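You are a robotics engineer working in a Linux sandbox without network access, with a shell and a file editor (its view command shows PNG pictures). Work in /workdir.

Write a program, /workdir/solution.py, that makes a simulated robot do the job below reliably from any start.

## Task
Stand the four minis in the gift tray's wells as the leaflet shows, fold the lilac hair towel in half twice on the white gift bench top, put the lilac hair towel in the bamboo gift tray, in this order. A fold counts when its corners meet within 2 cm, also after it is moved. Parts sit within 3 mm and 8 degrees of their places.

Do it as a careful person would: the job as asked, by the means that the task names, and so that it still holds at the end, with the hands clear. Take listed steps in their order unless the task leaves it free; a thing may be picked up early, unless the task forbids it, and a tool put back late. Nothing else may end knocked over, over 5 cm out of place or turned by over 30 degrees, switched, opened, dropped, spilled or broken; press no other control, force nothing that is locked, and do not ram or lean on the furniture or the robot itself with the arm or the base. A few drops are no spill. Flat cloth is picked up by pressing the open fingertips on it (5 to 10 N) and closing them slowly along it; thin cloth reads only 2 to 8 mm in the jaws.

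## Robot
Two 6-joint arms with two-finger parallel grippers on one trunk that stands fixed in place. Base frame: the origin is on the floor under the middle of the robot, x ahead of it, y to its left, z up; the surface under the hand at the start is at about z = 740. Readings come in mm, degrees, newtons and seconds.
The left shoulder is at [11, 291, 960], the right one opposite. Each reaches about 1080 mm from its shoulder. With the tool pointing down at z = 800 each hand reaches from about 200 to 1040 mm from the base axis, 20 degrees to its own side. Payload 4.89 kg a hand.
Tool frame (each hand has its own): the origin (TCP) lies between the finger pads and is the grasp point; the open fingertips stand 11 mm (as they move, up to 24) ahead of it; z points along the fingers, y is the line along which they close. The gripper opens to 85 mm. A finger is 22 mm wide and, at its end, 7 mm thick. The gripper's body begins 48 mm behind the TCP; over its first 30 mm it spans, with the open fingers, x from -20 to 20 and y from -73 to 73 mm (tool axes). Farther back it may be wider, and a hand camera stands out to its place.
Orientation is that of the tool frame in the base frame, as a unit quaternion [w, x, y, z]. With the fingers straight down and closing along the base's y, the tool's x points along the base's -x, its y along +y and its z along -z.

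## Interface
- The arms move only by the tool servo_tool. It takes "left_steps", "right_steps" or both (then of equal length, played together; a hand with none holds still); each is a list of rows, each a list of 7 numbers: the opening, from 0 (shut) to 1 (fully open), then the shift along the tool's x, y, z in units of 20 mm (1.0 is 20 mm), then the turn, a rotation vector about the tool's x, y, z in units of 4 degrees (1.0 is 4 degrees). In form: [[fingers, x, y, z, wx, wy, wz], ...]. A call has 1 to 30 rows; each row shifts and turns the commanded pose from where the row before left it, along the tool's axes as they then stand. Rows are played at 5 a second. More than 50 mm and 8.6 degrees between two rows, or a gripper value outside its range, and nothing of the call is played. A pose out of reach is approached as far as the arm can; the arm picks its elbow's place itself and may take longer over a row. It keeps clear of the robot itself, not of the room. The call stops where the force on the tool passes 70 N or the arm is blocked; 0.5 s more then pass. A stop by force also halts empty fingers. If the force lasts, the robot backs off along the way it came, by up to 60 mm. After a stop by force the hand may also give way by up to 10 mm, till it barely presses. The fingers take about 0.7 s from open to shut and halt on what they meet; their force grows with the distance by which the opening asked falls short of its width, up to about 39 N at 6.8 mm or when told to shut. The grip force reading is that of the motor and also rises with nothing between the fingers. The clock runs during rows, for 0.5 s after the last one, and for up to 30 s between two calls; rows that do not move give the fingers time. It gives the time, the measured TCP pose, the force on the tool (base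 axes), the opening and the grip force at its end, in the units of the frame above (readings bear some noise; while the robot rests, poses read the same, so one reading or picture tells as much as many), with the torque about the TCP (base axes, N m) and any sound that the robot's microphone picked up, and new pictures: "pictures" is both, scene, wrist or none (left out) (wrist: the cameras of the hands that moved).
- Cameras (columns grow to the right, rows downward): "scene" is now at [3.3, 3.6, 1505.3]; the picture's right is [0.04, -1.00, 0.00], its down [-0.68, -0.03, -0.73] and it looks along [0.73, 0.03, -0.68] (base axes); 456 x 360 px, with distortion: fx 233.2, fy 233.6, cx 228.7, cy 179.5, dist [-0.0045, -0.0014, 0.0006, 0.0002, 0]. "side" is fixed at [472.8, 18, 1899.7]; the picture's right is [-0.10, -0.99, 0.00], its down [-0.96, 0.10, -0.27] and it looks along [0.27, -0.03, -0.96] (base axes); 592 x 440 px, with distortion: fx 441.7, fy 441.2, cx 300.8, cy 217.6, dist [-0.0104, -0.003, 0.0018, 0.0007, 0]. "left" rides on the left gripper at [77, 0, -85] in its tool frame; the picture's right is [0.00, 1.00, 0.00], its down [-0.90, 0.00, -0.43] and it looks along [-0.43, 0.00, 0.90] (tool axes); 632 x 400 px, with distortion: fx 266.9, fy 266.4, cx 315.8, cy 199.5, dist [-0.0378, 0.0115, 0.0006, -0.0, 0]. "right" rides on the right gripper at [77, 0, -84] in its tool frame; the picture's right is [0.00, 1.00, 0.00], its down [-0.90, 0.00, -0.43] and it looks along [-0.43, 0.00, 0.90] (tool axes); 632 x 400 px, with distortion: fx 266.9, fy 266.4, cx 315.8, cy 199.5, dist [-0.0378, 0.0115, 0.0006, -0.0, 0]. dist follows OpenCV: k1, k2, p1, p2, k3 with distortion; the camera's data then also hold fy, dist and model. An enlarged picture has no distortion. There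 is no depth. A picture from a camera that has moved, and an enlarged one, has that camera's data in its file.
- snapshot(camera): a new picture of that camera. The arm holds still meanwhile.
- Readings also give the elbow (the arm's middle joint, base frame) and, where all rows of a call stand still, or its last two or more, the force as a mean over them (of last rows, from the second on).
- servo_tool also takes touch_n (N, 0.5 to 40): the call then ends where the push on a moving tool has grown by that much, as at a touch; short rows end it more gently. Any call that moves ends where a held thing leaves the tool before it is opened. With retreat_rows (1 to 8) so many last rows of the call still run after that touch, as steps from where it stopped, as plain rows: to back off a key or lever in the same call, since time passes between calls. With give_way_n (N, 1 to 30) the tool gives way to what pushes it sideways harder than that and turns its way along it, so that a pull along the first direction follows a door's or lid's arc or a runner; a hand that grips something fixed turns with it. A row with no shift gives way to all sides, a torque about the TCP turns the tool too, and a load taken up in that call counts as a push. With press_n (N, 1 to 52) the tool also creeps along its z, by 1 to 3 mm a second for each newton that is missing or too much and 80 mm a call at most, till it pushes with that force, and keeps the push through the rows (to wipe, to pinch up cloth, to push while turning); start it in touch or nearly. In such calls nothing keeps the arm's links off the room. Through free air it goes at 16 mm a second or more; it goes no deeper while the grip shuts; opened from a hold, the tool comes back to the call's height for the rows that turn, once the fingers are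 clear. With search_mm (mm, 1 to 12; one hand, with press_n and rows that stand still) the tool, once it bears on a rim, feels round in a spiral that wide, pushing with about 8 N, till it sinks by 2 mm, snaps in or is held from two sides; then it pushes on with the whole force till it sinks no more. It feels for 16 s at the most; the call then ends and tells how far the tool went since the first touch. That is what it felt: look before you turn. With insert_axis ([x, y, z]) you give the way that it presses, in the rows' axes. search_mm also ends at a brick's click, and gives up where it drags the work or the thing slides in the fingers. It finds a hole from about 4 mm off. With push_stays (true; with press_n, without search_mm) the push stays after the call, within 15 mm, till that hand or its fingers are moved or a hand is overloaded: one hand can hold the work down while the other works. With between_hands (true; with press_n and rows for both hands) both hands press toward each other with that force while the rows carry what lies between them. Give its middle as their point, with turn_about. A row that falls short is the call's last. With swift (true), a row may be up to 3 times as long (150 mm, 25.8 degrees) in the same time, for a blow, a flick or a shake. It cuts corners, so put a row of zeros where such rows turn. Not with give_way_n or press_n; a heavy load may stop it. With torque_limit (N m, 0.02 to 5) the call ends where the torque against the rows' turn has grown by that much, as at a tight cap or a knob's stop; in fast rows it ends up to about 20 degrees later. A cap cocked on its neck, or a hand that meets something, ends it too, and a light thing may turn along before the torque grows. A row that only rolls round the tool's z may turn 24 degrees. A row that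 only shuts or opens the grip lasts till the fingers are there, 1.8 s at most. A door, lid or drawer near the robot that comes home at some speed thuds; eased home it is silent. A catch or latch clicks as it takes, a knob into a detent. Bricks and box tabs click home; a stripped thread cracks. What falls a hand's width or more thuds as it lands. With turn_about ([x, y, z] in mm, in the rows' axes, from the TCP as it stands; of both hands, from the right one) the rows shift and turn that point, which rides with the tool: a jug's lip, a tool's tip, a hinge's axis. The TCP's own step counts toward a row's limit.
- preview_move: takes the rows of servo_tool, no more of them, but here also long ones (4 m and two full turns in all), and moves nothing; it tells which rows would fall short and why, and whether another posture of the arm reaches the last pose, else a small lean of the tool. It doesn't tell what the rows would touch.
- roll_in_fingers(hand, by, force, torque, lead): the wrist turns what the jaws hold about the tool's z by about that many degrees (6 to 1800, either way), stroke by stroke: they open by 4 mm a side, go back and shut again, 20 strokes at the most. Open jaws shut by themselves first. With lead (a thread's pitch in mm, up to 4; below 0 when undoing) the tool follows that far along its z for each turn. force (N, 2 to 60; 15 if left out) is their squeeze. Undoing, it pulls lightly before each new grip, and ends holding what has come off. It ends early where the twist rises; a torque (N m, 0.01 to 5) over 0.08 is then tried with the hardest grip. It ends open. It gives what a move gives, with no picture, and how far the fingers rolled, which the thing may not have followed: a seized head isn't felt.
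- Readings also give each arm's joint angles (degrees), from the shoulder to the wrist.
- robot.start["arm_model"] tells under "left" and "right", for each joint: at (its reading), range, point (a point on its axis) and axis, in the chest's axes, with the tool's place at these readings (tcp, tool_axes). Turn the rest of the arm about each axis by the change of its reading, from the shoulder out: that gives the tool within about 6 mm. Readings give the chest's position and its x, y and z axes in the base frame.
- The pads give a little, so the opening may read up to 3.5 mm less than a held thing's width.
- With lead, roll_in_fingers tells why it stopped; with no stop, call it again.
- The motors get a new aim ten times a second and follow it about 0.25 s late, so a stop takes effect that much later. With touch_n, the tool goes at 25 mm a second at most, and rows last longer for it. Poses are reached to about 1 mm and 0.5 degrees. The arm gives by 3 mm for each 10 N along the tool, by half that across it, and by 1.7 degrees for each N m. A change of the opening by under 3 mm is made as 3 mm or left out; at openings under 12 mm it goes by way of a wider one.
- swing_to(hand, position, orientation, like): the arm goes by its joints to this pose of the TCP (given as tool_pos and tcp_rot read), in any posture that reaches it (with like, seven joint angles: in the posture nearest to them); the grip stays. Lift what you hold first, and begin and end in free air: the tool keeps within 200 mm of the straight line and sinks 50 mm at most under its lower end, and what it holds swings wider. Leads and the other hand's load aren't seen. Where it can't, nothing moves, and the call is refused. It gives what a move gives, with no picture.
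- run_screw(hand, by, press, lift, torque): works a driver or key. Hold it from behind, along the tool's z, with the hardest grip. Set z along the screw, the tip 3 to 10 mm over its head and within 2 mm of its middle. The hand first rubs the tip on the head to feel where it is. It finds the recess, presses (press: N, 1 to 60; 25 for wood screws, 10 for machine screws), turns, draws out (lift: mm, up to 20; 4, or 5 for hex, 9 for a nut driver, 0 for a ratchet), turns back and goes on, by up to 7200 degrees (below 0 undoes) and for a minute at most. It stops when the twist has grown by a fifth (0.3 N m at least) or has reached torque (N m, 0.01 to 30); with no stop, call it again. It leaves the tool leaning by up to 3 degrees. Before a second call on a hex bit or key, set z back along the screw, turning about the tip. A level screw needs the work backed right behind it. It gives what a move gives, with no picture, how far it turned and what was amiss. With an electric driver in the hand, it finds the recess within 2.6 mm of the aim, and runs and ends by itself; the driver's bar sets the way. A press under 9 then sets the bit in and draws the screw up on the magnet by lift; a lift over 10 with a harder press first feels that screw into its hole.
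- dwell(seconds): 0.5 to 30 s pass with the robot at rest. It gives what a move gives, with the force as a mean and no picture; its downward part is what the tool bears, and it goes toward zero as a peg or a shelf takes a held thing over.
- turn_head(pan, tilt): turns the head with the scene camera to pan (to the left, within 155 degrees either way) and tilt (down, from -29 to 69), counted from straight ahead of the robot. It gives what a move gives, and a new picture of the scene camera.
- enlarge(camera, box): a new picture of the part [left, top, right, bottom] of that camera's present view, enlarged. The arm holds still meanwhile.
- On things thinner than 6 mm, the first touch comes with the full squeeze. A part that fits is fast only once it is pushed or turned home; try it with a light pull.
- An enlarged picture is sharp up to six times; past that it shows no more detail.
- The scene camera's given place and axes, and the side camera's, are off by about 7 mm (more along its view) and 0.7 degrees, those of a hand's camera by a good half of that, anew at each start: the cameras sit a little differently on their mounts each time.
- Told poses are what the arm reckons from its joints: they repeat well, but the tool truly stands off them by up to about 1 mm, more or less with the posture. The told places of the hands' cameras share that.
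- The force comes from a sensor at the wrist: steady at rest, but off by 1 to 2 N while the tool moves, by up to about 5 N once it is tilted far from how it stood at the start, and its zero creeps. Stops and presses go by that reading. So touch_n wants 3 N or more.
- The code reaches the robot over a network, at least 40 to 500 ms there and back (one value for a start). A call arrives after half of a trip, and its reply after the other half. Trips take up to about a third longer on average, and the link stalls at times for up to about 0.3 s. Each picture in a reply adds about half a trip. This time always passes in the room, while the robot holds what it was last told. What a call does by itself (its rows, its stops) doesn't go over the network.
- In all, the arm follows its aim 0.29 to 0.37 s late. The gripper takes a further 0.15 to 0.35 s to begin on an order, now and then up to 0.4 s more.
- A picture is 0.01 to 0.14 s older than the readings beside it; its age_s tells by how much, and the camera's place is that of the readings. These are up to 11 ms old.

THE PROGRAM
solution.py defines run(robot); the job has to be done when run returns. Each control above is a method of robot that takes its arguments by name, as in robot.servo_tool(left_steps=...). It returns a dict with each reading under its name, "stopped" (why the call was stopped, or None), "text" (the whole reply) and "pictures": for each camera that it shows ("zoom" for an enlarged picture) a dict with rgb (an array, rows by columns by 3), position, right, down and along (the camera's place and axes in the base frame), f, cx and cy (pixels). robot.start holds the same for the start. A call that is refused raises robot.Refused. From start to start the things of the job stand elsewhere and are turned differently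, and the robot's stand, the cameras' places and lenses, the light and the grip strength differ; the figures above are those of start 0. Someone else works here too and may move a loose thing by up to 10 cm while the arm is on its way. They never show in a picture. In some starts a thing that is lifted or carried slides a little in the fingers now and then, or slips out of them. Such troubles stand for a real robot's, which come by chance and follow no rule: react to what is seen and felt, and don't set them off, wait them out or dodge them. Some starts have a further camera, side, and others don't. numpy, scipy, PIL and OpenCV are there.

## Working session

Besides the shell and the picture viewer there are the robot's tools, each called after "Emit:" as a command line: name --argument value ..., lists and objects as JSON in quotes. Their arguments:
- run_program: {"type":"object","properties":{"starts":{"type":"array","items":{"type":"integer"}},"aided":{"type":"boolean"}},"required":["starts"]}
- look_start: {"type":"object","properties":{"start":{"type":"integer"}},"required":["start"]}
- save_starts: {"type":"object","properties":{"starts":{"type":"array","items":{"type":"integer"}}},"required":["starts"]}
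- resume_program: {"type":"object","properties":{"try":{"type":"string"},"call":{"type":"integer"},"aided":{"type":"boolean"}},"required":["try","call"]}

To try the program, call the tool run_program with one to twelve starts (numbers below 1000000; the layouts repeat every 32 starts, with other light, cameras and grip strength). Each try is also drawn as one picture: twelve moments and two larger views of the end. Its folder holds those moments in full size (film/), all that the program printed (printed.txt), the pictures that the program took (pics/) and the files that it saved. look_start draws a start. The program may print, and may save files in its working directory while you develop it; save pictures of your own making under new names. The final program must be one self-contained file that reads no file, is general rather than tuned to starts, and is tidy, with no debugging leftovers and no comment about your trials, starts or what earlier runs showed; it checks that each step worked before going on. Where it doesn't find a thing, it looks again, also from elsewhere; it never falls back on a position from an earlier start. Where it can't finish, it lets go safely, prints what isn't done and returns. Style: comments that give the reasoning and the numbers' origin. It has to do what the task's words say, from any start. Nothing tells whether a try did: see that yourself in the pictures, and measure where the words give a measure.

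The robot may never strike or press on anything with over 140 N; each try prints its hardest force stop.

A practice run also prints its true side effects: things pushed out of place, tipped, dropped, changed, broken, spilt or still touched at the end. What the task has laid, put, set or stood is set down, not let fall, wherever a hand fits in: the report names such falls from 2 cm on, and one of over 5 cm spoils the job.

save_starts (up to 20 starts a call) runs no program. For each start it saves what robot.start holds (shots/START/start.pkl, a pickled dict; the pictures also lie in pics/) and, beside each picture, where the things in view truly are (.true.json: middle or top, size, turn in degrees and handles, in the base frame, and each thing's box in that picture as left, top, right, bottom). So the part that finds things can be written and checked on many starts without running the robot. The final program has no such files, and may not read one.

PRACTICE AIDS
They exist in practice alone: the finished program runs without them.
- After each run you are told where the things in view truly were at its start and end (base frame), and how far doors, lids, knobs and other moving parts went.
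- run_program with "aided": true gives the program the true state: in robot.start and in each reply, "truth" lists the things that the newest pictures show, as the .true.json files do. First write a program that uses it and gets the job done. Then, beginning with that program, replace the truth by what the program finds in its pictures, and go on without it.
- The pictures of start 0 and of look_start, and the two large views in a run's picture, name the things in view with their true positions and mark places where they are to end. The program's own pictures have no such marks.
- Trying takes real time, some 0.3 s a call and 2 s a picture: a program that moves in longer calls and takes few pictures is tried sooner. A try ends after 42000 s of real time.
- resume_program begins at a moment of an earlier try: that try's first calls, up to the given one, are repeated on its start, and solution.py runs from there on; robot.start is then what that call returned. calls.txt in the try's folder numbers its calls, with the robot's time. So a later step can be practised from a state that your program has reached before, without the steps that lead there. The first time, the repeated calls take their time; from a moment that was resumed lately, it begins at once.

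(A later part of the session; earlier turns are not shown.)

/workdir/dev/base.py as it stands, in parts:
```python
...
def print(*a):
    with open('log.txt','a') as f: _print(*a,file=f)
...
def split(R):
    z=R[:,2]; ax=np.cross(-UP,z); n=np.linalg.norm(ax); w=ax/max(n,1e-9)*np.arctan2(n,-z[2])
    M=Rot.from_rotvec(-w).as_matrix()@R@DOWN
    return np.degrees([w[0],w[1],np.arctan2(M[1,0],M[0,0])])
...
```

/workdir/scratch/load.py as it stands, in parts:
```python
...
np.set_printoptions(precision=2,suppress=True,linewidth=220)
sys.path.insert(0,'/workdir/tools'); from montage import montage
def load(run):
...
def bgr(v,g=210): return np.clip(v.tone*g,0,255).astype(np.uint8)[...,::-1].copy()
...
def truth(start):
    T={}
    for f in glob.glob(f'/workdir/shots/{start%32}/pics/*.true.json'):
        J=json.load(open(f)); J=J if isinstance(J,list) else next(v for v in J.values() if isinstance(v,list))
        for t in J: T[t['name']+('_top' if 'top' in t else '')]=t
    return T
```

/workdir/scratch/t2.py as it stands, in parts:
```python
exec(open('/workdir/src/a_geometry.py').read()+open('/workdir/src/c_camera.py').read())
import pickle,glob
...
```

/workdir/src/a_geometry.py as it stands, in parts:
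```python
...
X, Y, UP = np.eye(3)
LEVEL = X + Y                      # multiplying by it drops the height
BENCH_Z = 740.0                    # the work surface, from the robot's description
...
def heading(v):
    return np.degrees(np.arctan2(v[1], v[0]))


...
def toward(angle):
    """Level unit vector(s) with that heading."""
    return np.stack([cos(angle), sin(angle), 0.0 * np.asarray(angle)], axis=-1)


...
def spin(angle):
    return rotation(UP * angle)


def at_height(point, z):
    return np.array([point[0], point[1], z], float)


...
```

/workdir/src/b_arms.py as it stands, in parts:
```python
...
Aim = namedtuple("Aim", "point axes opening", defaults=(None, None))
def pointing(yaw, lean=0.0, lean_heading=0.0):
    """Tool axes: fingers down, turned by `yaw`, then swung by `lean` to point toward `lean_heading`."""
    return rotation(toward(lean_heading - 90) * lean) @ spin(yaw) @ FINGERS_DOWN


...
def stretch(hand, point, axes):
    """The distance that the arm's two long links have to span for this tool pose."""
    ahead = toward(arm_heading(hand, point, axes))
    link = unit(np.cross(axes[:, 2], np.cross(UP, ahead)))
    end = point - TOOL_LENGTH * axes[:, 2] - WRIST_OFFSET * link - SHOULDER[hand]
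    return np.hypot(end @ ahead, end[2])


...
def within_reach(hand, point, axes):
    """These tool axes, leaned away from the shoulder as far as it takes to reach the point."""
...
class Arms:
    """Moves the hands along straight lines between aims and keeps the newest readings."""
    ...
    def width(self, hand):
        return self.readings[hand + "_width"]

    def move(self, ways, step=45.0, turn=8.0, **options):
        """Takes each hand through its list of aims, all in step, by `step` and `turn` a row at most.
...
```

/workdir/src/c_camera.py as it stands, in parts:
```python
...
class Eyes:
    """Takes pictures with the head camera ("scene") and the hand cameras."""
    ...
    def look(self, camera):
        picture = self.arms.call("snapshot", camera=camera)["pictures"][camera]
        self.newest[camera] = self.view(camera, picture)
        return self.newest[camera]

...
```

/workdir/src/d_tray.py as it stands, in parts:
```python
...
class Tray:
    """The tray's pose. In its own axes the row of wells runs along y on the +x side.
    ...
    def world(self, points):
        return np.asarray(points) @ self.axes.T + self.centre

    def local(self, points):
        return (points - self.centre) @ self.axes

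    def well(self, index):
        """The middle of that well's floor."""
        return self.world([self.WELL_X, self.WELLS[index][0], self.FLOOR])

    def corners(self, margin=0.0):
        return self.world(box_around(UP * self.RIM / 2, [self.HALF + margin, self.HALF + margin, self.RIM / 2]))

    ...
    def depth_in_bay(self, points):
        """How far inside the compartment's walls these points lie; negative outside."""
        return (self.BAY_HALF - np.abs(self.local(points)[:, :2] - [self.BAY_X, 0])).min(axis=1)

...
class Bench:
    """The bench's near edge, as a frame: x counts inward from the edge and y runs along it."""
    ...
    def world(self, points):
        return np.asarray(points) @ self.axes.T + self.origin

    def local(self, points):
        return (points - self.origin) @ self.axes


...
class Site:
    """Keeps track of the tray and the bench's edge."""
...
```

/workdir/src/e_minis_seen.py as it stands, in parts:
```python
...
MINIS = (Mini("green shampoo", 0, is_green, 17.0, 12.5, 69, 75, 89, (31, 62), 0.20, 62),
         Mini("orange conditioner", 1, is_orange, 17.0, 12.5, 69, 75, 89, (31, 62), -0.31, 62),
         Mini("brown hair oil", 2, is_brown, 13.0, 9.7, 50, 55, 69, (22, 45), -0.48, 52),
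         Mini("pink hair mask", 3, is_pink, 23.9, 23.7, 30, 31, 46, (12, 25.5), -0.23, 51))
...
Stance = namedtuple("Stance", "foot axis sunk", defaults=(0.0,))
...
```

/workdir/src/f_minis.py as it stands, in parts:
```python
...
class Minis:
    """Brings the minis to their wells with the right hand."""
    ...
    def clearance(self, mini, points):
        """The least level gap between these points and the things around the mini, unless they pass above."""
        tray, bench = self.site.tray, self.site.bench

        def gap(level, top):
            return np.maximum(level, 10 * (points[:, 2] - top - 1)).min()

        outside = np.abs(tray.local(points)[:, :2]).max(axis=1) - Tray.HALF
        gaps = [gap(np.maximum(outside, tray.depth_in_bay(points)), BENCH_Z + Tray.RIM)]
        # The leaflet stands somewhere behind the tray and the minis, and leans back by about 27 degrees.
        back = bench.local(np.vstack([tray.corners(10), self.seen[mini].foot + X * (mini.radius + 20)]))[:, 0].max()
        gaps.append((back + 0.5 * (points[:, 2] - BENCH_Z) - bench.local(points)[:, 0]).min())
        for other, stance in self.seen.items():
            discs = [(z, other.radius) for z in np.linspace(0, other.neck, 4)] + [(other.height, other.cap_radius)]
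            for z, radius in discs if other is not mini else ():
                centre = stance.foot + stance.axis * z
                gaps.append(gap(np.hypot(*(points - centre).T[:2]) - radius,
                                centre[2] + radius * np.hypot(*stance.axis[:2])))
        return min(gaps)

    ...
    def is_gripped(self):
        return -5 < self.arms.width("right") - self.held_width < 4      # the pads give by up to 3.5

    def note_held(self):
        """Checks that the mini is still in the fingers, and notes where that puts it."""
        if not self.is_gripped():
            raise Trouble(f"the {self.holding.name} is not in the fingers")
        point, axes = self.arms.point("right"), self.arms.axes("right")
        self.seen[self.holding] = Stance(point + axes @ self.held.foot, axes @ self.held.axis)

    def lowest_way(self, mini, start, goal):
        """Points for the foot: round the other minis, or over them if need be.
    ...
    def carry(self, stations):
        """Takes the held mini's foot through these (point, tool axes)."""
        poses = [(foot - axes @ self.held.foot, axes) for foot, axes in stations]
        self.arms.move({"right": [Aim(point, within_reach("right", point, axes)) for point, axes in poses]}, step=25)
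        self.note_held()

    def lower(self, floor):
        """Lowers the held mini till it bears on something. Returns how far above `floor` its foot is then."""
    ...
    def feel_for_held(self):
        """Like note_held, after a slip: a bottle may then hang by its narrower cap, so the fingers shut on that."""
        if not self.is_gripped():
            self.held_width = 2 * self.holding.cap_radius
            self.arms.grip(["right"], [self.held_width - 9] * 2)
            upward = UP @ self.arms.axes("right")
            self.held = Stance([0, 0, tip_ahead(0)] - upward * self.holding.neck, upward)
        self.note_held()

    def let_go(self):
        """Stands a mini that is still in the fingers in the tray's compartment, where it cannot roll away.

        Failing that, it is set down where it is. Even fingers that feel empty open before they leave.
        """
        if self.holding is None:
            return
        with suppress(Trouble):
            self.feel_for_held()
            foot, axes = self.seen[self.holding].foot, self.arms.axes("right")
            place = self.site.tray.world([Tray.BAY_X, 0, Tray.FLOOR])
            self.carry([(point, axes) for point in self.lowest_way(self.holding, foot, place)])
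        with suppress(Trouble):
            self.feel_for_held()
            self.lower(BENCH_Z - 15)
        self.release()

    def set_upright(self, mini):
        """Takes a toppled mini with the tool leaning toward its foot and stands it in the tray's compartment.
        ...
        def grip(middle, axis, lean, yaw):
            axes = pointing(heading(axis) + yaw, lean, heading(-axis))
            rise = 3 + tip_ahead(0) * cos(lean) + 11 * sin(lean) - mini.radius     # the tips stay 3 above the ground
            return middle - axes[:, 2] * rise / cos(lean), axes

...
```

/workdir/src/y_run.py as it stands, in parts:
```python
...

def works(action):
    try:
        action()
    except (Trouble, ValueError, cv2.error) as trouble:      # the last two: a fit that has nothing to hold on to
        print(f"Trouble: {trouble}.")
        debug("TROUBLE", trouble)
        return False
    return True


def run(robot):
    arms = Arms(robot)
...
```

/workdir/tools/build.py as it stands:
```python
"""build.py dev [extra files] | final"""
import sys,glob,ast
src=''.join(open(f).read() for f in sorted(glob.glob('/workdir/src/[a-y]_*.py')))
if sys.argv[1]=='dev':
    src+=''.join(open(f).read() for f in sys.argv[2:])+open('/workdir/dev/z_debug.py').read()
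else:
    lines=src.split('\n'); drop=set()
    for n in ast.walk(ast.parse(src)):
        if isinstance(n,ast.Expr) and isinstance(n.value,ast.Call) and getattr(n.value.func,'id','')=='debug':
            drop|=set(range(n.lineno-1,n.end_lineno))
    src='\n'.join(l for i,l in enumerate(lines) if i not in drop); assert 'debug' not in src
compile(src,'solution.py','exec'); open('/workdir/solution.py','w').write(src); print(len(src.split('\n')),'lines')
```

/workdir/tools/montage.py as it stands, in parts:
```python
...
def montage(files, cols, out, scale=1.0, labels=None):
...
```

```bash
cd /workdir && cat > dev/x_cap.py <<'E'


def run(robot):
    arms = Arms(robot); eyes = Eyes(arms); site = Site(arms, eyes); minis = Minis(arms, eyes, site)
    print(robot.start["right_tool_pos"], robot.start["right_width"], robot.start["right_finger_force"], robot.start["right_contact_force"])
    site.tray, site.bench = Tray(809.6, -225.2, 89.5), Bench(650.4, 0)
    eyes.mounts["right"][:] = [-2.9, 1.9, 1.9, 0.5, -0.1, 0.1]; eyes.mounts["scene"][:] = [-4.7, -10.4, -0.6, 0.1, 0.1, 0.1]
    for m, p in zip(MINIS, [(809, -257, 746), (693, -501, 740), (957, -425, 740), (814, -429, 740)]):
        minis.seen[m] = Stance(np.array(p, float), UP)
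    minis.holding, minis.held, minis.held_width = MINIS[0], Stance(UP * 62, -UP), 34
    arms.opening["right"] = 25
    eyes.look("right")
    minis.let_go()
    eyes.look("right")
    for _ in range(3):
        if works(partial(minis.stand, MINIS[0])): break
        works(minis.let_go)
E
python3 tools/build.py dev dev/x_cap.py
```

```text
1766 lines
```

Emit:
resume_program --try "029_start2064" --call 76

```text
start 2064: the program ran to its end; ended at 251 s after 44 calls; force stops 0; side effects: none; picture: runs/030_start2064/film.png
truly, at the start (base frame, mm): bamboo gift tray middle [809.0, -225.0, 756.0], turned 90.0 degrees; green mini shampoo bottle middle [828.0, -513.0, 784.0], turned -34.0 degrees; orange mini conditioner bottle middle [693.0, -501.0, 784.0], turned 90.0 degrees; brown mini hair oil bottle middle [957.0, -425.0, 774.0], turned 5.0 degrees; pink mini hair mask jar middle [814.0, -429.0, 763.0], turned 78.0 degrees; lilac hair towel middle [859.0, 237.0, 743.0], its own corners [[689.0, 38.0, 743.0], [978.0, 3.0, 743.0], [1033.0, 438.0, 743.0], [736.0, 472.0, 745.0]], 99% lying open; white gift bench top top [960.0, 0.0, 740.0], turned -90.0 degrees; bamboo gift tray top [809.0, -257.0, 746.0], turned 90.0 degrees
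truly, at the end (base frame, mm): bamboo gift tray middle [809.0, -225.0, 756.0], turned 90.0 degrees; green mini shampoo bottle middle [717.0, -126.0, 790.0], turned 90.0 degrees; orange mini conditioner bottle middle [693.0, -501.0, 784.0], turned 90.0 degrees; brown mini hair oil bottle middle [957.0, -425.0, 774.0], turned 5.0 degrees; pink mini hair mask jar middle [814.0, -429.0, 763.0], turned 78.0 degrees; lilac hair towel middle [859.0, 237.0, 743.0], its own corners [[689.0, 38.0, 743.0], [978.0, 3.0, 743.0], [1033.0, 438.0, 743.0], [736.0, 472.0, 745.0]], 99% lying open; white gift bench top top [960.0, 0.0, 740.0], turned -90.0 degrees; bamboo gift tray top [809.0, -257.0, 746.0], turned 90.0 degrees; gift set leaflet middle [1118.0, -321.0, 873.0], turned -85.0 degrees
[716.8, -126.4, 855.6] 32.9 35.7 [-0.4, -0.1, -0.8]
```

```bash
cd /workdir && cat > dev/x_cap.py <<'E'


def run(robot):
    arms = Arms(robot); eyes = Eyes(arms); site = Site(arms, eyes); minis = Minis(arms, eyes, site)
    site.tray, site.bench = Tray(809.6, -225.2, 89.5), Bench(650.4, 0)
    eyes.mounts["right"][:] = [-2.9, 1.9, 1.9, 0.5, -0.1, 0.1]; eyes.mounts["scene"][:] = [-4.7, -10.4, -0.6, 0.1, 0.1, 0.1]
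    for m, p in zip(MINIS, [(809, -257, 746), (693, -501, 740), (957, -425, 740), (814, -429, 740)]):
        minis.seen[m] = Stance(np.array(p, float), UP)
    minis.holding, minis.held, minis.held_width = MINIS[0], Stance(UP * 62, -UP), 34
    arms.opening["right"] = 25
    def finish(m):
        minis.let_go()
        for _ in range(3):
            if works(partial(minis.stand, m)): break
            works(minis.let_go)
    finish(MINIS[0])
    for m, deep in ((MINIS[1], 12), (MINIS[2], 7)):
        foot = minis.seen[m].foot; p = foot + UP * (m.height - deep + 23.5); A = within_reach("right", p + UP * 60, pointing(0))
        arms.move({"right": [Aim(at_height(p, 890), A, 45), Aim(p, A)]}, step=15)
        arms.grip(["right"], [2 * m.cap_radius + 4, 2 * m.radius - 9, 2 * m.radius - 9])
        arms.move({"right": [Aim(at_height(p, 794 + m.hold))]}, step=10)
        print(m.name, arms.width("right"), arms.readings["right_finger_force"])
        minis.holding, minis.held, minis.held_width = m, Stance(UP * m.hold, -UP), 2 * m.radius
        eyes.look("right")
        finish(m)
E
python3 tools/build.py dev dev/x_cap.py
```

```text
1774 lines
```

Emit:
resume_program --try "029_start2064" --call 76

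```text
start 2064: the program ran to its end; ended at 428 s after 131 calls; force stops 0; side effects: none; picture: runs/031_start2064/film.png
truly, at the start (base frame, mm): bamboo gift tray middle [809.0, -225.0, 756.0], turned 90.0 degrees; green mini shampoo bottle middle [828.0, -513.0, 784.0], turned -34.0 degrees; orange mini conditioner bottle middle [693.0, -501.0, 784.0], turned 90.0 degrees; brown mini hair oil bottle middle [957.0, -425.0, 774.0], turned 5.0 degrees; pink mini hair mask jar middle [814.0, -429.0, 763.0], turned 78.0 degrees; lilac hair towel middle [859.0, 237.0, 743.0], its own corners [[689.0, 38.0, 743.0], [978.0, 3.0, 743.0], [1033.0, 438.0, 743.0], [736.0, 472.0, 745.0]], 99% lying open; white gift bench top top [960.0, 0.0, 740.0], turned -90.0 degrees; bamboo gift tray top [809.0, -257.0, 746.0], turned 90.0 degrees
truly, at the end (base frame, mm): bamboo gift tray middle [809.0, -225.0, 756.0], turned 90.0 degrees; green mini shampoo bottle middle [716.0, -126.0, 790.0], turned 91.0 degrees; orange mini conditioner bottle middle [778.0, -128.0, 790.0], turned 89.0 degrees; brown mini hair oil bottle middle [987.0, -444.0, 753.0], turned 77.0 degrees; pink mini hair mask jar middle [814.0, -429.0, 763.0], turned 78.0 degrees; lilac hair towel middle [859.0, 237.0, 743.0], its own corners [[689.0, 38.0, 743.0], [978.0, 3.0, 743.0], [1033.0, 438.0, 743.0], [736.0, 472.0, 745.0]], 99% lying open; white gift bench top top [960.0, 0.0, 740.0], turned -90.0 degrees; bamboo gift tray top [809.0, -257.0, 746.0], turned 90.0 degrees; gift set leaflet middle [1118.0, -321.0, 873.0], turned -85.0 degrees
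orange conditioner 25.2 0.0
Trouble: stopped in row 9 (right hand): the held thing left the tool; the commanded pose is now the measured one.
brown hair oil 19.6 18.5
Trouble: there is no room for the fingers round the toppled brown hair oil.
Trouble: there is no room for the fingers round the toppled brown hair oil.
Trouble: there is no room for the fingers round the toppled brown hair oil.
```

```bash
cd /workdir && grep -vE "true None|settle|\] tray " runs/031_start2064/log.txt | cut -c1-150
```

```text
[c3 p0 t179] lowered [  92.3 -130.     0.7] [0.0, 0.2, 0.7]
[c9 p2 t186] seen green shampoo [ 809.6 -257.2  746.7] 
[c11 p3 t193] seen green shampoo [ 809.5 -257.4  746.7] 
[c11 p3 t193] label -2.0 3.0
[c13 p4 t199] seen green shampoo [ 810.  -258.3  746.7] 
[c13 p4 t199] label -1.0 2.0
[c13 p4 t199] plan 0.31529122653466857 0.0 0 32
[c15 p5 t203] seen green shampoo [ 810.  -257.9  746.7] 
[c21 p7 t214] slide [0 0] 0.32 0.14
[c24 p7 t220] lowered [0.8 0.5 0.7] [0.1, -0.1, 0.0]
[c28 p8 t227] seen green shampoo [ 717.6 -126.6  746.7] 
[c28 p8 t227] label -1.0 2.0
[c40 p11 t247] seen orange conditioner [ 693.  -502.7  740. ] 
[c42 p12 t253] seen orange conditioner [ 693.1 -502.9  740. ] 
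[c42 p12 t253] label -1.5 2.5
[c42 p12 t253] plan 1.1591628556249987 0.0 0 16
[c44 p13 t258] seen orange conditioner [ 693.4 -503.1  740. ] 
[c49 p14 t268] TROUBLE stopped in row 9 (right hand): the held thing left the tool; the commanded pose is now the measured one
[c57 p16 t277] seen orange conditioner [ 723.1 -452.1  757. ] [ 0.8 -0.7  0. ]
[c59 p17 t284] seen orange conditioner [ 723.6 -453.2  757. ] [ 0.7 -0.7  0. ]
[c61 p18 t287] seen orange conditioner [ 723.2 -452.2  757. ] [ 0.8 -0.7  0. ]
[c63 p19 t290] seen orange conditioner [ 723.5 -453.2  757. ] [ 0.8 -0.7  0. ]
[c63 p19 t290] set upright 50 0 -15
[c68 p19 t306] lowered [  29.2 -127.5   10. ] [-0.3, -0.7, -1.5]
[c72 p20 t310] seen orange conditioner [ 806.4 -253.8  746. ] 
[c72 p20 t310] label -44.0 30.0
[c74 p21 t315] seen orange conditioner [ 806.6 -254.   746. ] 
[c74 p21 t315] label -47.5 1.5
[c74 p21 t315] plan 46.787664532128076 0.0 0 17
[c76 p22 t320] seen orange conditioner [ 806.5 -254.   746. ] 
[c82 p24 t331] slide [0 0] 0.26 0.17
[c88 p24 t340] lowered [ 0.2 -0.5  0.1] [0.7, -0.2, 0.8]
[c92 p25 t346] seen orange conditioner [ 778.1 -127.9  746. ] 
[c92 p25 t346] label -0.5 1.5
[c105 p28 t370] seen brown hair oil [ 952.5 -436.2  753. ] [ 1.  -0.2  0. ]
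[c107 p29 t376] seen brown hair oil [ 954.7 -437.1  753. ] [ 1.  -0.2  0. ]
[c109 p30 t380] seen brown hair oil [ 953.  -436.3  753. ] [ 1.  -0.2  0. ]
[c111 p31 t384] seen brown hair oil [ 953.4 -436.2  753. ] [ 1.  -0.2  0. ]
[c111 p31 t384] TROUBLE there is no room for the fingers round the toppled brown hair oil
[c115 p33 t391] seen brown hair oil [ 952.8 -436.3  753. ] [ 1.  -0.2  0. ]
[c117 p34 t398] seen brown hair oil [ 954.4 -437.4  753. ] [ 1.  -0.2  0. ]
[c119 p35 t402] seen brown hair oil [ 953.1 -436.4  753. ] [ 1.  -0.2  0. ]
[c121 p36 t406] seen brown hair oil [ 953.2 -436.1  753. ] [ 1.  -0.2  0. ]
[c121 p36 t406] TROUBLE there is no room for the fingers round the toppled brown hair oil
[c125 p38 t414] seen brown hair oil [ 952.5 -436.2  753. ] [ 1.  -0.2  0. ]
[c127 p39 t420] seen brown hair oil [ 954.3 -437.1  753. ] [ 1.  -0.2  0. ]
[c129 p40 t424] seen brown hair oil [ 953.2 -436.2  753. ] [ 1.  -0.2  0. ]
[c131 p41 t428] seen brown hair oil [ 953.3 -436.1  753. ] [ 1.  -0.2  0. ]
[c131 p41 t428] TROUBLE there is no room for the fingers round the toppled brown hair oil
[c131 p41 t428] end, real 603
```

```bash
cd /workdir && sed -n 168,183p runs/031_start2064/calls.txt; cat > scratch/t35.py <<'E'
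exec(open('/workdir/scratch/load.py').read())
V=load('031_start2064')
montage([bgr(V[9]),bgr(V[26]),bgr(V[28]),bgr(V[31])],2,'/workdir/scratch/m.png',1)
E
python3 scratch/t35.py; grep -n "^def solids" -B2 -A22 src/e_minis_seen.py; grep -n "^def find_mini" -A62 src/e_minis_seen.py
```

```text
168 346.4 s snapshot
169 354.3 s servo_tool
170 356.2 s servo_tool
171 357.5 s servo_tool
172 357.6 s snapshot
173 359.1 s servo_tool
174 360.8 s servo_tool
175 361.9 s servo_tool
176 363.6 s servo_tool
177 364.9 s servo_tool
178 366.3 s servo_tool
179 369.6 s servo_tool
180 369.7 s snapshot
181 370.4 s enlarge
182 375.9 s servo_tool
183 376.0 s snapshot
62-
63-
64:def solids(mini, stance):
65-    """Points on the body and on the cap; each of the two is convex."""
66-    body = ((mini.radius - BEVEL, stance.sunk), (mini.radius, max(BEVEL, stance.sunk)),
67-            (mini.radius, mini.shoulder), (mini.cap_radius, mini.neck))
68-    cap = ((mini.cap_radius, mini.neck), (mini.cap_radius, mini.height - BEVEL), (mini.cap_radius - BEVEL, mini.height))
69-    around = girth(stance.axis, np.arange(0, 360, 5.0))
70-    return [np.vstack([stance.foot + around * r + stance.axis * z for r, z in rings]) for rings in (body, cap)]
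71-
72-
73-def silhouette(view, points):
74-    """Points two pixels apart on the outline of a convex solid, with their outward picture normals."""
75-    pixels = view.project(points).astype(np.float32)
76-    hull = cv2.convexHull(pixels, returnPoints=False)[:, 0]
77-    hull = np.r_[hull, hull[0]]
78-    sides = np.diff(pixels[hull], axis=0)
79-    lengths = np.r_[0, np.cumsum(np.linalg.norm(sides, axis=1))]
80-    count = int(np.clip(lengths[-1] / 2, 8, 300))
81-    places = np.interp(np.linspace(0, lengths[-1], count, endpoint=False), lengths, np.arange(len(hull)))
82-    index, part = places.astype(int), places[:, None] % 1
83-    return points[hull[index]] * (1 - part) + points[hull[index + 1]] * part, unit(sides[index, ::-1] * [1, -1])
84-
85-
86-def snap_to_edges(view, mini, stance):
137:def find_mini(view, mini, places, tray, guesses, lying=False):
138-    """The mini, on one of these places, near one of the guessed stances or in its well; None if it is not seen.
139-
140-    Colour proposes a few stances and the outline decides: the true one has most of its outline
141-    on edges, look-alikes and stances a few millimetres off have about a third.
142-    """
143-    coloured = np.float32(mini.colour(view.tone) * (1 - view.hidden))
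144-    near = 2 * int(view.focal[0] / (view.eye[2] - BENCH_Z) * mini.radius) + 3
145-    colour_near = cv2.dilate(cv2.blur(coloured, (4, 4)), np.ones((near, near)))
146-    middles = tray.ground(places) + UP * (mini.radius if lying else mini.height / 2)
147-    middles = middles[sample(colour_near, view.project(middles)) > 0.7]
148-    proposals, starts = [], []
149-    for axis in (toward(np.arange(0, 360, 15.0)) if lying else [UP]) if len(middles) else ():
150-        feet = middles - axis * mini.height / 2
151-        proposals += zip(colour_share(view, mini, coloured, feet, axis), (Stance(foot, axis) for foot in feet))
152-    for _, stance in sorted(proposals, key=lambda proposal: -proposal[0]):
153-        if len(starts) < 8 and all(apart(stance.foot, other.foot) > 15 for other in starts):
154-            starts.append(stance._replace(sunk=Tray.WELL_DEPTH * (tray.at_well(stance.foot) and not lying)))
155-    starts += guesses + [snap_to_edges(view, mini, start) for start in starts + guesses]
156-    best, found = 0.8, None
157-    for start in starts + [Stance(tray.well(mini.well), UP, Tray.WELL_DEPTH)]:
158-        stance, support = fit_mini(view, mini, start)
159-        share = colour_share(view, mini, coloured, stance.foot[None], stance.axis)[0]
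160-        in_sight = view.shows(view.project(np.vstack(solids(mini, stance)))).mean()
161-        if in_sight > 0.6 and support > 0.5 and share > 0.1 and support + share / 2 > best:
162-            best, found = support + share / 2, stance
163-            debug("  mini", mini.name, stance.foot, round(support, 2), round(share, 2), level=2)
164-    return found
165-
166-
167-def label_votes(view, mini, stance):
168-    """For each degree round an upright mini, the evidence for label (+) or bare body (-) there.
169-
170-    Light thrown back by the bamboo tints everything near it. So the label's upper margin is
171-    compared with the bare band right above it, which stands in the same light.
172-    """
173-    around = toward(np.arange(360.0))
174-    heights = mini.label[1] + np.outer([-1, 1], np.linspace(2, 5.5, 8))
175-    pixels = view.project(stance.foot + around * mini.radius + stance.axis * heights[..., None, None])
176-    margin, bare = tints(sample(view.tone, pixels).mean(axis=1))[1]
177-    # Toward the limbs the picture is squeezed, and the ground blurs in.
178-    facing = around @ unit((view.eye - stance.foot) * LEVEL)
179-    weight = ramp(facing, 0.4, 0.9) * view.shows(pixels).all(axis=(0, 1))
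180-    return (2 * ramp((margin - bare) / mini.label_tint, 0.2, 0.8) - 1) * weight
181-
182-
183-def label_heading(votes):
184-    """The way that the label faces, and by how much that may be off. A label covers 182 degrees of the girth."""
185-    pattern = np.sign(91 - np.abs(wrap(np.arange(360.0))))
186-    scores = np.array([votes @ np.roll(pattern, angle) for angle in range(360)])
187-    best = int(scores.argmax())
188-    close = wrap(np.flatnonzero(scores >= scores[best] - 2 * np.abs(votes).max()) - best)
189-    return wrap(best + (close.max() + close.min()) / 2), (close.max() - close.min()) / 2
190-
191-
192-def slide_between(before, after, body):
193-    """By how many pixels a held body, given by its points at the first view, has moved in the second.
194-
195-    Light and background change on the way, so only the directions of edges are compared. Grain
196-    on the dark parts can bring the likeness down to a quarter; under 0.15 the body is not found again.
197-    """
198-    reach = 20
199-    mask = np.zeros_like(before.hidden)
```

View /workdir/scratch/m.png

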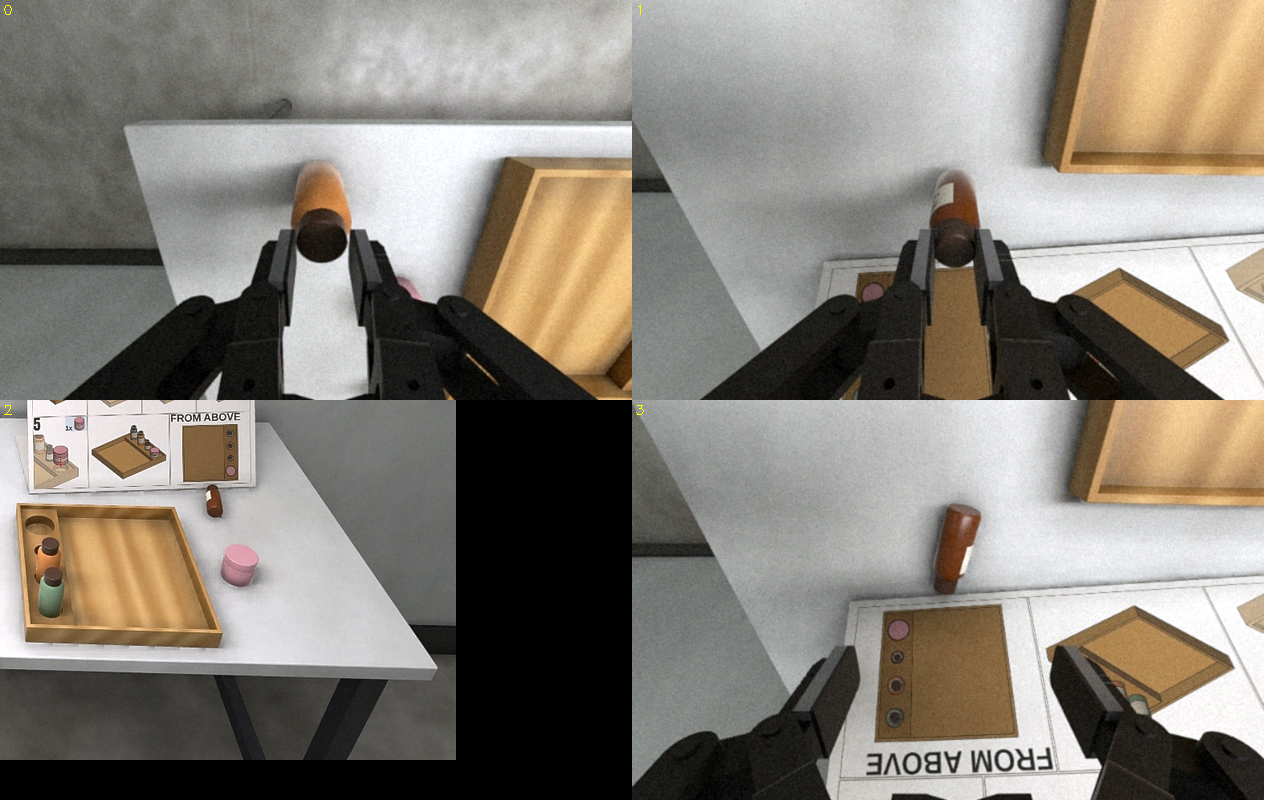

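```bash
cd /workdir && cat > scratch/t33.py <<'E'
exec(open('/workdir/scratch/load.py').read())
import collections
rng=np.random.default_rng(1); res=collections.Counter()
class Stop(Exception): pass
last=[None]
def debug(*a,**k):
    if a[0]=='set upright': last[0]=a[1:]; raise Stop
for s in range(0,20):
    T=truth(s)
    try:
        t=T['bamboo gift tray']; tray=Tray(*t['centre'][:2],t['yaw']); b=[v for k,v in T.items() if 'bench' in k][0]
        own=[at_height(np.array([v for k,v in T.items() if k.startswith(o.name.split()[0]+' mini')][0]['centre'],float),BENCH_Z) for o in MINIS]
    except (KeyError,IndexError): continue
    site=type('S',(),dict(tray=tray,bench=Bench(b['top'][0]-310,0)))
    for i,mini in enumerate(MINIS[:3]):
        for rep in range(3):
            M=Minis(None,None,site); M.hover=lambda *a:1
            for j,o in enumerate(MINIS): M.seen[o]=Stance(tray.well(o.well) if j<i else own[j],UP)
            while True:      # anywhere near the way to the well where it can really lie
                ax=toward(rng.uniform(0,360)); mid=own[i]+(tray.well(i)-own[i])*rng.uniform()*LEVEL+ax*mini.height/2+rng.normal(0,20,3)*LEVEL
                line=mid+np.linspace(-.5,.5,9)[:,None]*ax*mini.height; side=np.cross(ax,UP)*mini.radius; P=np.vstack([line+side,line-side])
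                bay=tray.depth_in_bay(P).min(); out=(np.abs(tray.local(P)[:,:2]).max(1)-Tray.HALF).min()
                gap=min(np.hypot(*(P-M.seen[o].foot).T[:2]).min()-o.radius for o in MINIS if o is not mini)
                if max(bay,out)>0 and gap>0 and site.bench.local(mid)[0]>10: break
            mid=mid+UP*(mini.radius+6*(bay>0)); seq=[]
            for n in range(3):
                M.seen[mini]=Stance(mid-ax*mini.height/2,ax)
                try: M.set_upright(mini)
                except Stop:
                    seq.append(last[0][0])
                    if last[0][0]: break
                    ax=spin(last[0][2])@ax; mid=tray.world([Tray.BAY_X,0,Tray.FLOOR])+UP*mini.radius
                except Trouble:
                    seq.append('none'); print(s,mini.name,mid.round(),round(heading(ax)),'bay %.0f out %.0f gap %.0f stretch %.0f'%(bay,out,gap,stretch('right',mid+UP*64,pointing(0)))); break
            res[str(seq)]+=1
for k in sorted(res): print(k,res[k])
E
python3 - <<'E'
import sys; sys.path.insert(0,'/workdir/tools'); from sub import sub
sub('f_minis.py','''        back = bench.local(np.vstack([tray.corners(10), self.seen[mini].foot + X * (mini.radius + 20)]))[:, 0].max()
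''','''        ends = [stance.foot + stance.axis * z + X * (other.radius + 20)
                for other, stance in self.seen.items() for z in (0, other.shoulder)]
        back = bench.local(np.vstack([tray.corners(10), ends]))[:, 0].max()
''')
sub('f_minis.py','''        """Like note_held, after a slip: a bottle may then hang by its narrower cap, so the fingers shut on that."""
''','''        """Whether the mini is still held. After a slip a bottle may hang by its cap, so the fingers shut on that."""
''')
sub('f_minis.py','''upward * self.holding.neck, upward)
        self.note_held()
''','''upward * self.holding.neck, upward)
        return self.is_gripped()
''')
sub('f_minis.py','''        with suppress(Trouble):
            self.feel_for_held()
            foot, axes''','''        if self.feel_for_held():
            self.note_held()
            foot, axes''')
sub('f_minis.py','''            self.carry([(point, axes) for point in self.lowest_way(self.holding, foot, place)])
        with suppress(Trouble):
            self.feel_for_held()
            self.lower(BENCH_Z - 15)
''','''            works(self.carry, [(point, axes) for point in self.lowest_way(self.holding, foot, place)])
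        if self.feel_for_held():
            self.note_held()
            works(self.lower, BENCH_Z - 15)
''')
old='''def works(action):
    try:
        action()
    except (Trouble, ValueError, cv2.error) as trouble:      # the last two: a fit that has nothing to hold on to
        print(f"Trouble: {trouble}.")
        debug("TROUBLE", trouble)
        return False
    return True


'''
sub('y_run.py',old,'')
print(open('/workdir/src/a_geometry.py').read()[:2600])
E
```

```text
"""Packs the gift set: four minis into the tray's wells, then the towel, folded twice, into the tray.

Lengths are millimetres and angles degrees, in the base frame unless a comment says otherwise.
"""
from collections import namedtuple
from contextlib import suppress
from copy import copy
from functools import cached_property, partial

import cv2
import numpy as np
from scipy.spatial.transform import Rotation

# ---------------------------------------------------------------------------------------------
# Geometry
# ---------------------------------------------------------------------------------------------

X, Y, UP = np.eye(3)
LEVEL = X + Y                      # multiplying by it drops the height
BENCH_Z = 740.0                    # the work surface, from the robot's description


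class Trouble(Exception):
    """A step did not turn out as planned; the text says what was seen or felt."""


def unit(v):
    return v / np.maximum(np.linalg.norm(v, axis=-1, keepdims=True), 1e-9)


def heading(v):
    return np.degrees(np.arctan2(v[1], v[0]))


def wrap(angle, period=360.0):
    return (angle + period / 2) % period - period / 2


def cos(angle):
    return np.cos(np.radians(angle))


def sin(angle):
    return np.sin(np.radians(angle))


def toward(angle):
    """Level unit vector(s) with that heading."""
    return np.stack([cos(angle), sin(angle), 0.0 * np.asarray(angle)], axis=-1)


def rotation(vector):
    return Rotation.from_rotvec(np.radians(vector)).as_matrix()


def spin(angle):
    return rotation(UP * angle)


def at_height(point, z):
    return np.array([point[0], point[1], z], float)


def apart(a, b):
    """Level distance between two points."""
    return float(np.hypot(a[0] - b[0], a[1] - b[1]))
```

```bash
cd /workdir && python3 - <<'E'
import sys; sys.path.insert(0,'/workdir/tools'); from sub import sub
if 'def works' not in open('/workdir/src/a_geometry.py').read():
    sub('a_geometry.py','''what was seen or felt."""

''','''what was seen or felt."""


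def works(action, *arguments):
    """Whether the action goes through; if not, its trouble is printed."""
    try:
        action(*arguments)
    except (Trouble, ValueError, cv2.error) as trouble:      # the last two: a fit that has nothing to hold on to
        print(f"Trouble: {trouble}.")
        debug("TROUBLE", trouble)
        return False
    return True

''')
E
grep -n "def works" src/*.py; time python3 scratch/t33.py
```

```text
src/a_geometry.py:27:def works(action, *arguments):
0 orange conditioner [ 804. -345.  757.] 3 bay -120 out 9 gap 24 stretch 644
1 green shampoo [ 913. -414.  757.] -34 bay -224 out 87 gap 24 stretch 750
2 green shampoo [ 880. -602.  757.] 8 bay -173 out 122 gap 2 stretch 736
2 green shampoo [ 815. -553.  757.] 94 bay -146 out 48 gap 4 stretch 663
2 green shampoo [ 769. -494.  757.] 149 bay -96 out 2 gap 34 stretch 609
2 orange conditioner [ 732. -487.  757.] 122 bay -123 out 8 gap 46 stretch 572
2 brown hair oil [ 858. -352.  759.] 100 bay 24 out -122 gap 45 stretch 697
2 brown hair oil [ 851. -396.  759.] 139 bay 1 out -89 gap 26 stretch 688
3 green shampoo [ 937. -439.  757.] -19 bay -139 out 3 gap 25 stretch 774
4 brown hair oil [ 643. -307.  753.] -101 bay -101 out 7 gap 157 stretch 488
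4 brown hair oil [ 642. -318.  753.] -89 bay -109 out 14 gap 164 stretch 486
5 green shampoo [ 857. -497.  757.] -72 bay -186 out 21 gap 7 stretch 697
5 orange conditioner [ 767. -483.  757.] -99 bay -171 out 8 gap 21 stretch 606
6 green shampoo [ 664. -220.  757.] 91 bay -47 out 0 gap 138 stretch 532
6 orange conditioner [ 748. -338.  757.] 170 bay -118 out 4 gap 86 stretch 589
6 brown hair oil [ 873. -358.  753.] -6 bay -124 out 24 gap 44 stretch 711
7 orange conditioner [ 831. -349.  757.] -164 bay -130 out 1 gap 23 stretch 671
7 orange conditioner [ 856. -407.  757.] -143 bay -198 out 47 gap 27 stretch 692
7 brown hair oil [ 875. -413.  753.] 175 bay -179 out 78 gap 19 stretch 711
8 green shampoo [ 797. -340.  757.] 175 bay -140 out 18 gap 18 stretch 638
8 orange conditioner [ 775. -343.  757.] 179 bay -137 out 22 gap 36 stretch 615
9 orange conditioner [ 692. -415.  757.] -11 bay -125 out 12 gap 104 stretch 528
9 brown hair oil [ 834. -411.  753.] -11 bay -117 out 6 gap 37 stretch 670
10 green shampoo [ 764. -301.  757.] -166 bay -128 out 4 gap 1 stretch 610
10 brown hair oil [ 842. -311.  753.] -17 bay -134 out 18 gap 46 stretch 686
10 brown hair oil [ 815. -348.  753.] -50 bay -182 out 43 gap 7 stretch 654
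11 green shampoo [ 780. -459.  757.] -132 bay -194 out 34 gap 0 stretch 618
11 green shampoo [ 795. -475.  757.] 70 bay -213 out 48 gap 14 stretch 633
11 orange conditioner [ 761. -417.  757.] 157 bay -140 out 7 gap 53 stretch 597
11 orange conditioner [ 788. -405.  757.] -176 bay -117 out 3 gap 61 stretch 625
12 orange conditioner [ 731. -382.  757.] -160 bay -219 out 73 gap 2 stretch 568
13 green shampoo [ 903. -328.  757.] -12 bay -155 out 40 gap 0 stretch 744
13 green shampoo [ 880. -411.  757.] 25 bay -254 out 109 gap 17 stretch 716
13 orange conditioner [ 890. -360.  757.] -96 bay -210 out 51 gap 18 stretch 728
13 orange conditioner [ 857. -319.  757.] 173 bay -146 out 39 gap 14 stretch 700
13 brown hair oil [ 767. -281.  753.] 19 bay -122 out 1 gap 21 stretch 616
14 brown hair oil [ 794. -287.  753.] -17 bay -131 out 15 gap 50 stretch 641
14 brown hair oil [ 749. -272.  753.] -164 bay -114 out 1 gap 31 stretch 600
15 green shampoo [ 748. -338.  757.] -178 bay -119 out 12 gap 44 stretch 589
16 green shampoo [ 821. -325.  763.] -10 bay 3 out -59 gap 63 stretch 664
17 green shampoo [ 970. -370.  757.] -37 bay -203 out 56 gap 52 stretch 808
17 green shampoo [ 973. -309.  757.] 7 bay -129 out 17 gap 56 stretch 816
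17 orange conditioner [ 897. -375.  757.] 59 bay -222 out 57 gap 19 stretch 735
17 orange conditioner [ 912. -319.  757.] 17 bay -150 out 16 gap 0 stretch 755
18 green shampoo [ 789. -468.  757.] -68 bay -226 out 61 gap 7 stretch 627
18 orange conditioner [ 864. -397.  757.] -5 bay -136 out 19 gap 44 stretch 701
18 brown hair oil [ 826. -383.  753.] -17 bay -121 out 2 gap 23 stretch 662
18 brown hair oil [ 970. -464.  753.] 20 bay -209 out 94 gap 145 stretch 807
19 green shampoo [ 958. -439.  757.] 50 bay -140 out 6 gap 68 stretch 794
19 green shampoo [ 903. -466.  757.] -91 bay -168 out 8 gap 33 stretch 741
19 green shampoo [ 962. -476.  757.] -46 bay -174 out 18 gap 73 stretch 801
['none'] 51
[0, 50] 70
[50] 58
[60] 1
real	0m18.400s
user	0m18.382s
sys	0m0.096s
```

```bash
cd /workdir && sed -n 46,62p src/e_minis_seen.py; sed -n 86,136p src/e_minis_seen.py; sed -n 8,56p src/d_tray.py
```

```text
# Where a mini's foot is, where its axis points, and how much of it a well hides.
Stance = namedtuple("Stance", "foot axis sunk", defaults=(0.0,))


def middle_of(mini, stance):
    return stance.foot + stance.axis * mini.height / 2


def is_upright(stance):
    return stance.axis[2] > cos(20)


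def girth(axis, angles):
    """Unit vectors around an axis."""
    first = unit(np.cross(Y, axis) if abs(axis[1]) < 0.7 else np.cross(axis, UP))
    return toward(angles) @ np.array([first, np.cross(axis, first), axis])

def snap_to_edges(view, mini, stance):
    points, normals = (np.vstack(part) for part in zip(*(silhouette(view, solid) for solid in solids(mini, stance))))
    return stance._replace(foot=stance.foot + best_shift(view, points, normals)[0])


def fit_mini(view, mini, stance):
    """Refines a stance on the mini's outline: it may shift on the ground and, if it lies, turn."""
    middle = middle_of(mini, stance)
    cap_in_front = (view.eye - stance.foot) @ stance.axis > mini.neck

    def moved(points, x):
        return (points - middle) @ spin(x[2]).T + middle + x * LEVEL

    def outlines(x, _):
        body, cap = (silhouette(view, moved(solid, x)) for solid in solids(mini, stance))
        # Whichever of the two is nearer to the camera covers part of the other's outline.
        front = view.project((cap if cap_in_front else body)[0]).astype(np.float32)
        for (points, normals), behind in ((body, cap_in_front), (cap, not cap_in_front)):
            free = np.array([not behind or cv2.pointPolygonTest(front, tuple(pixel), True) < -2
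                             for pixel in view.project(points)])
            own = (points[free] - moved(middle, x)) @ spin(x[2]) + middle
            yield Outline(view, lambda p, own=own: view.project(moved(own, p)), normals[free], None)

    x, support = fit(outlines, np.zeros(3), [9, 9, 0.01 if is_upright(stance) else 15], (3, 3, 2))
    return Stance(moved(stance.foot, x), spin(x[2]) @ stance.axis, stance.sunk), support


def colour_share(view, mini, coloured, feet, axis):
    """For each foot, the share of a mini's visible body there that is `coloured`.

    The label's band is left out, and so are the bottles' caps, which mirror the lamps. What is
    seen at a grazing angle mirrors the ground, and counts for little.
    """
    around = girth(axis, np.arange(0, 360, 20.0))
    is_jar = mini.cap_radius > 0.9 * mini.radius
    rings = [(mini.radius, z, around) for z in np.arange(mini.height - 3 if is_jar else mini.shoulder, 0, -5.0)
             if not mini.label[0] < z < mini.label[1]]
    if is_jar:
        rings += [(radius, mini.height, axis) for radius in (8, 14, 20)]
    else:
        rings.append((mini.radius - 1.5, mini.shoulder + 2, unit(around + axis)))
    total, weight = np.zeros(len(feet)), np.full(len(feet), 1e-6)
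    for radius, z, normals in rings:
        points = feet[:, None] + around * radius + axis * z
        rays = unit(view.eye - points)
        area = np.maximum((rays * normals).sum(axis=2), 0) ** 2 * radius * (is_jar or (rays * around).sum(axis=2) > 0)
        total += (sample(coloured, view.project(points)) * area).sum(axis=1)
        weight += area.sum(axis=1)
    return total / weight


    """The tray's pose. In its own axes the row of wells runs along y on the +x side.

    The sizes are measured in hand camera pictures; heights count from the bench.
    """

    HALF, INNER, RIM, FLOOR, BLOCK = 135.0, 129.3, 32.0, 6.0, 24.0
    WELL_X, WELL_DEPTH = 98.2, BLOCK - FLOOR
    WELLS = ((93.2, 17.7), (32.1, 17.7), (-26.0, 13.7), (-88.1, 24.7))      # y and radius
    BAY_X, BAY_HALF = -31.5, (96.5, 128.0)                                  # the towel's compartment

    def __init__(self, x, y, yaw):
        self.pose = np.array([x, y, yaw])
        self.centre, self.yaw, self.axes = np.array([x, y, BENCH_Z]), yaw, spin(yaw)

    def world(self, points):
        return np.asarray(points) @ self.axes.T + self.centre

    def local(self, points):
        return (points - self.centre) @ self.axes

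    def well(self, index):
        """The middle of that well's floor."""
        return self.world([self.WELL_X, self.WELLS[index][0], self.FLOOR])

    def corners(self, margin=0.0):
        return self.world(box_around(UP * self.RIM / 2, [self.HALF + margin, self.HALF + margin, self.RIM / 2]))

    def at_well(self, points):
        """Whether these points are over a well, or too near to one for a mini to stand beside it."""
        x, y, _ = self.local(points).T
        return np.any([np.hypot(x - self.WELL_X, y - middle) < radius + 8 for middle, radius in self.WELLS], axis=0)

    def depth_in_bay(self, points):
        """How far inside the compartment's walls these points lie; negative outside."""
        return (self.BAY_HALF - np.abs(self.local(points)[:, :2] - [self.BAY_X, 0])).min(axis=1)

    def ground(self, points):
        """These points, set down on the bench or on the part of the tray that is under them."""
        local = self.local(points)
        on_block = (local[:, 0] > self.BAY_X + self.BAY_HALF[0]) & ~self.at_well(points)
        heights = (np.abs(local[:, :2]).max(axis=1) < self.HALF) * np.where(on_block, self.BLOCK, self.FLOOR)
        return points * LEVEL + UP * (BENCH_Z + heights[:, None])

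    def rim(self, half):
        """Points and directions, in tray axes, along the wall's top, that far from the middle."""
        out, ahead = (np.repeat(toward(np.arange(0, 360, 90.0) + turn), 32, axis=0) for turn in (0, 90))
        along = np.tile(np.linspace(-0.93, 0.93, 32), 4)[:, None]
        return half * (out + along * ahead) + UP * self.RIM, ahead
```

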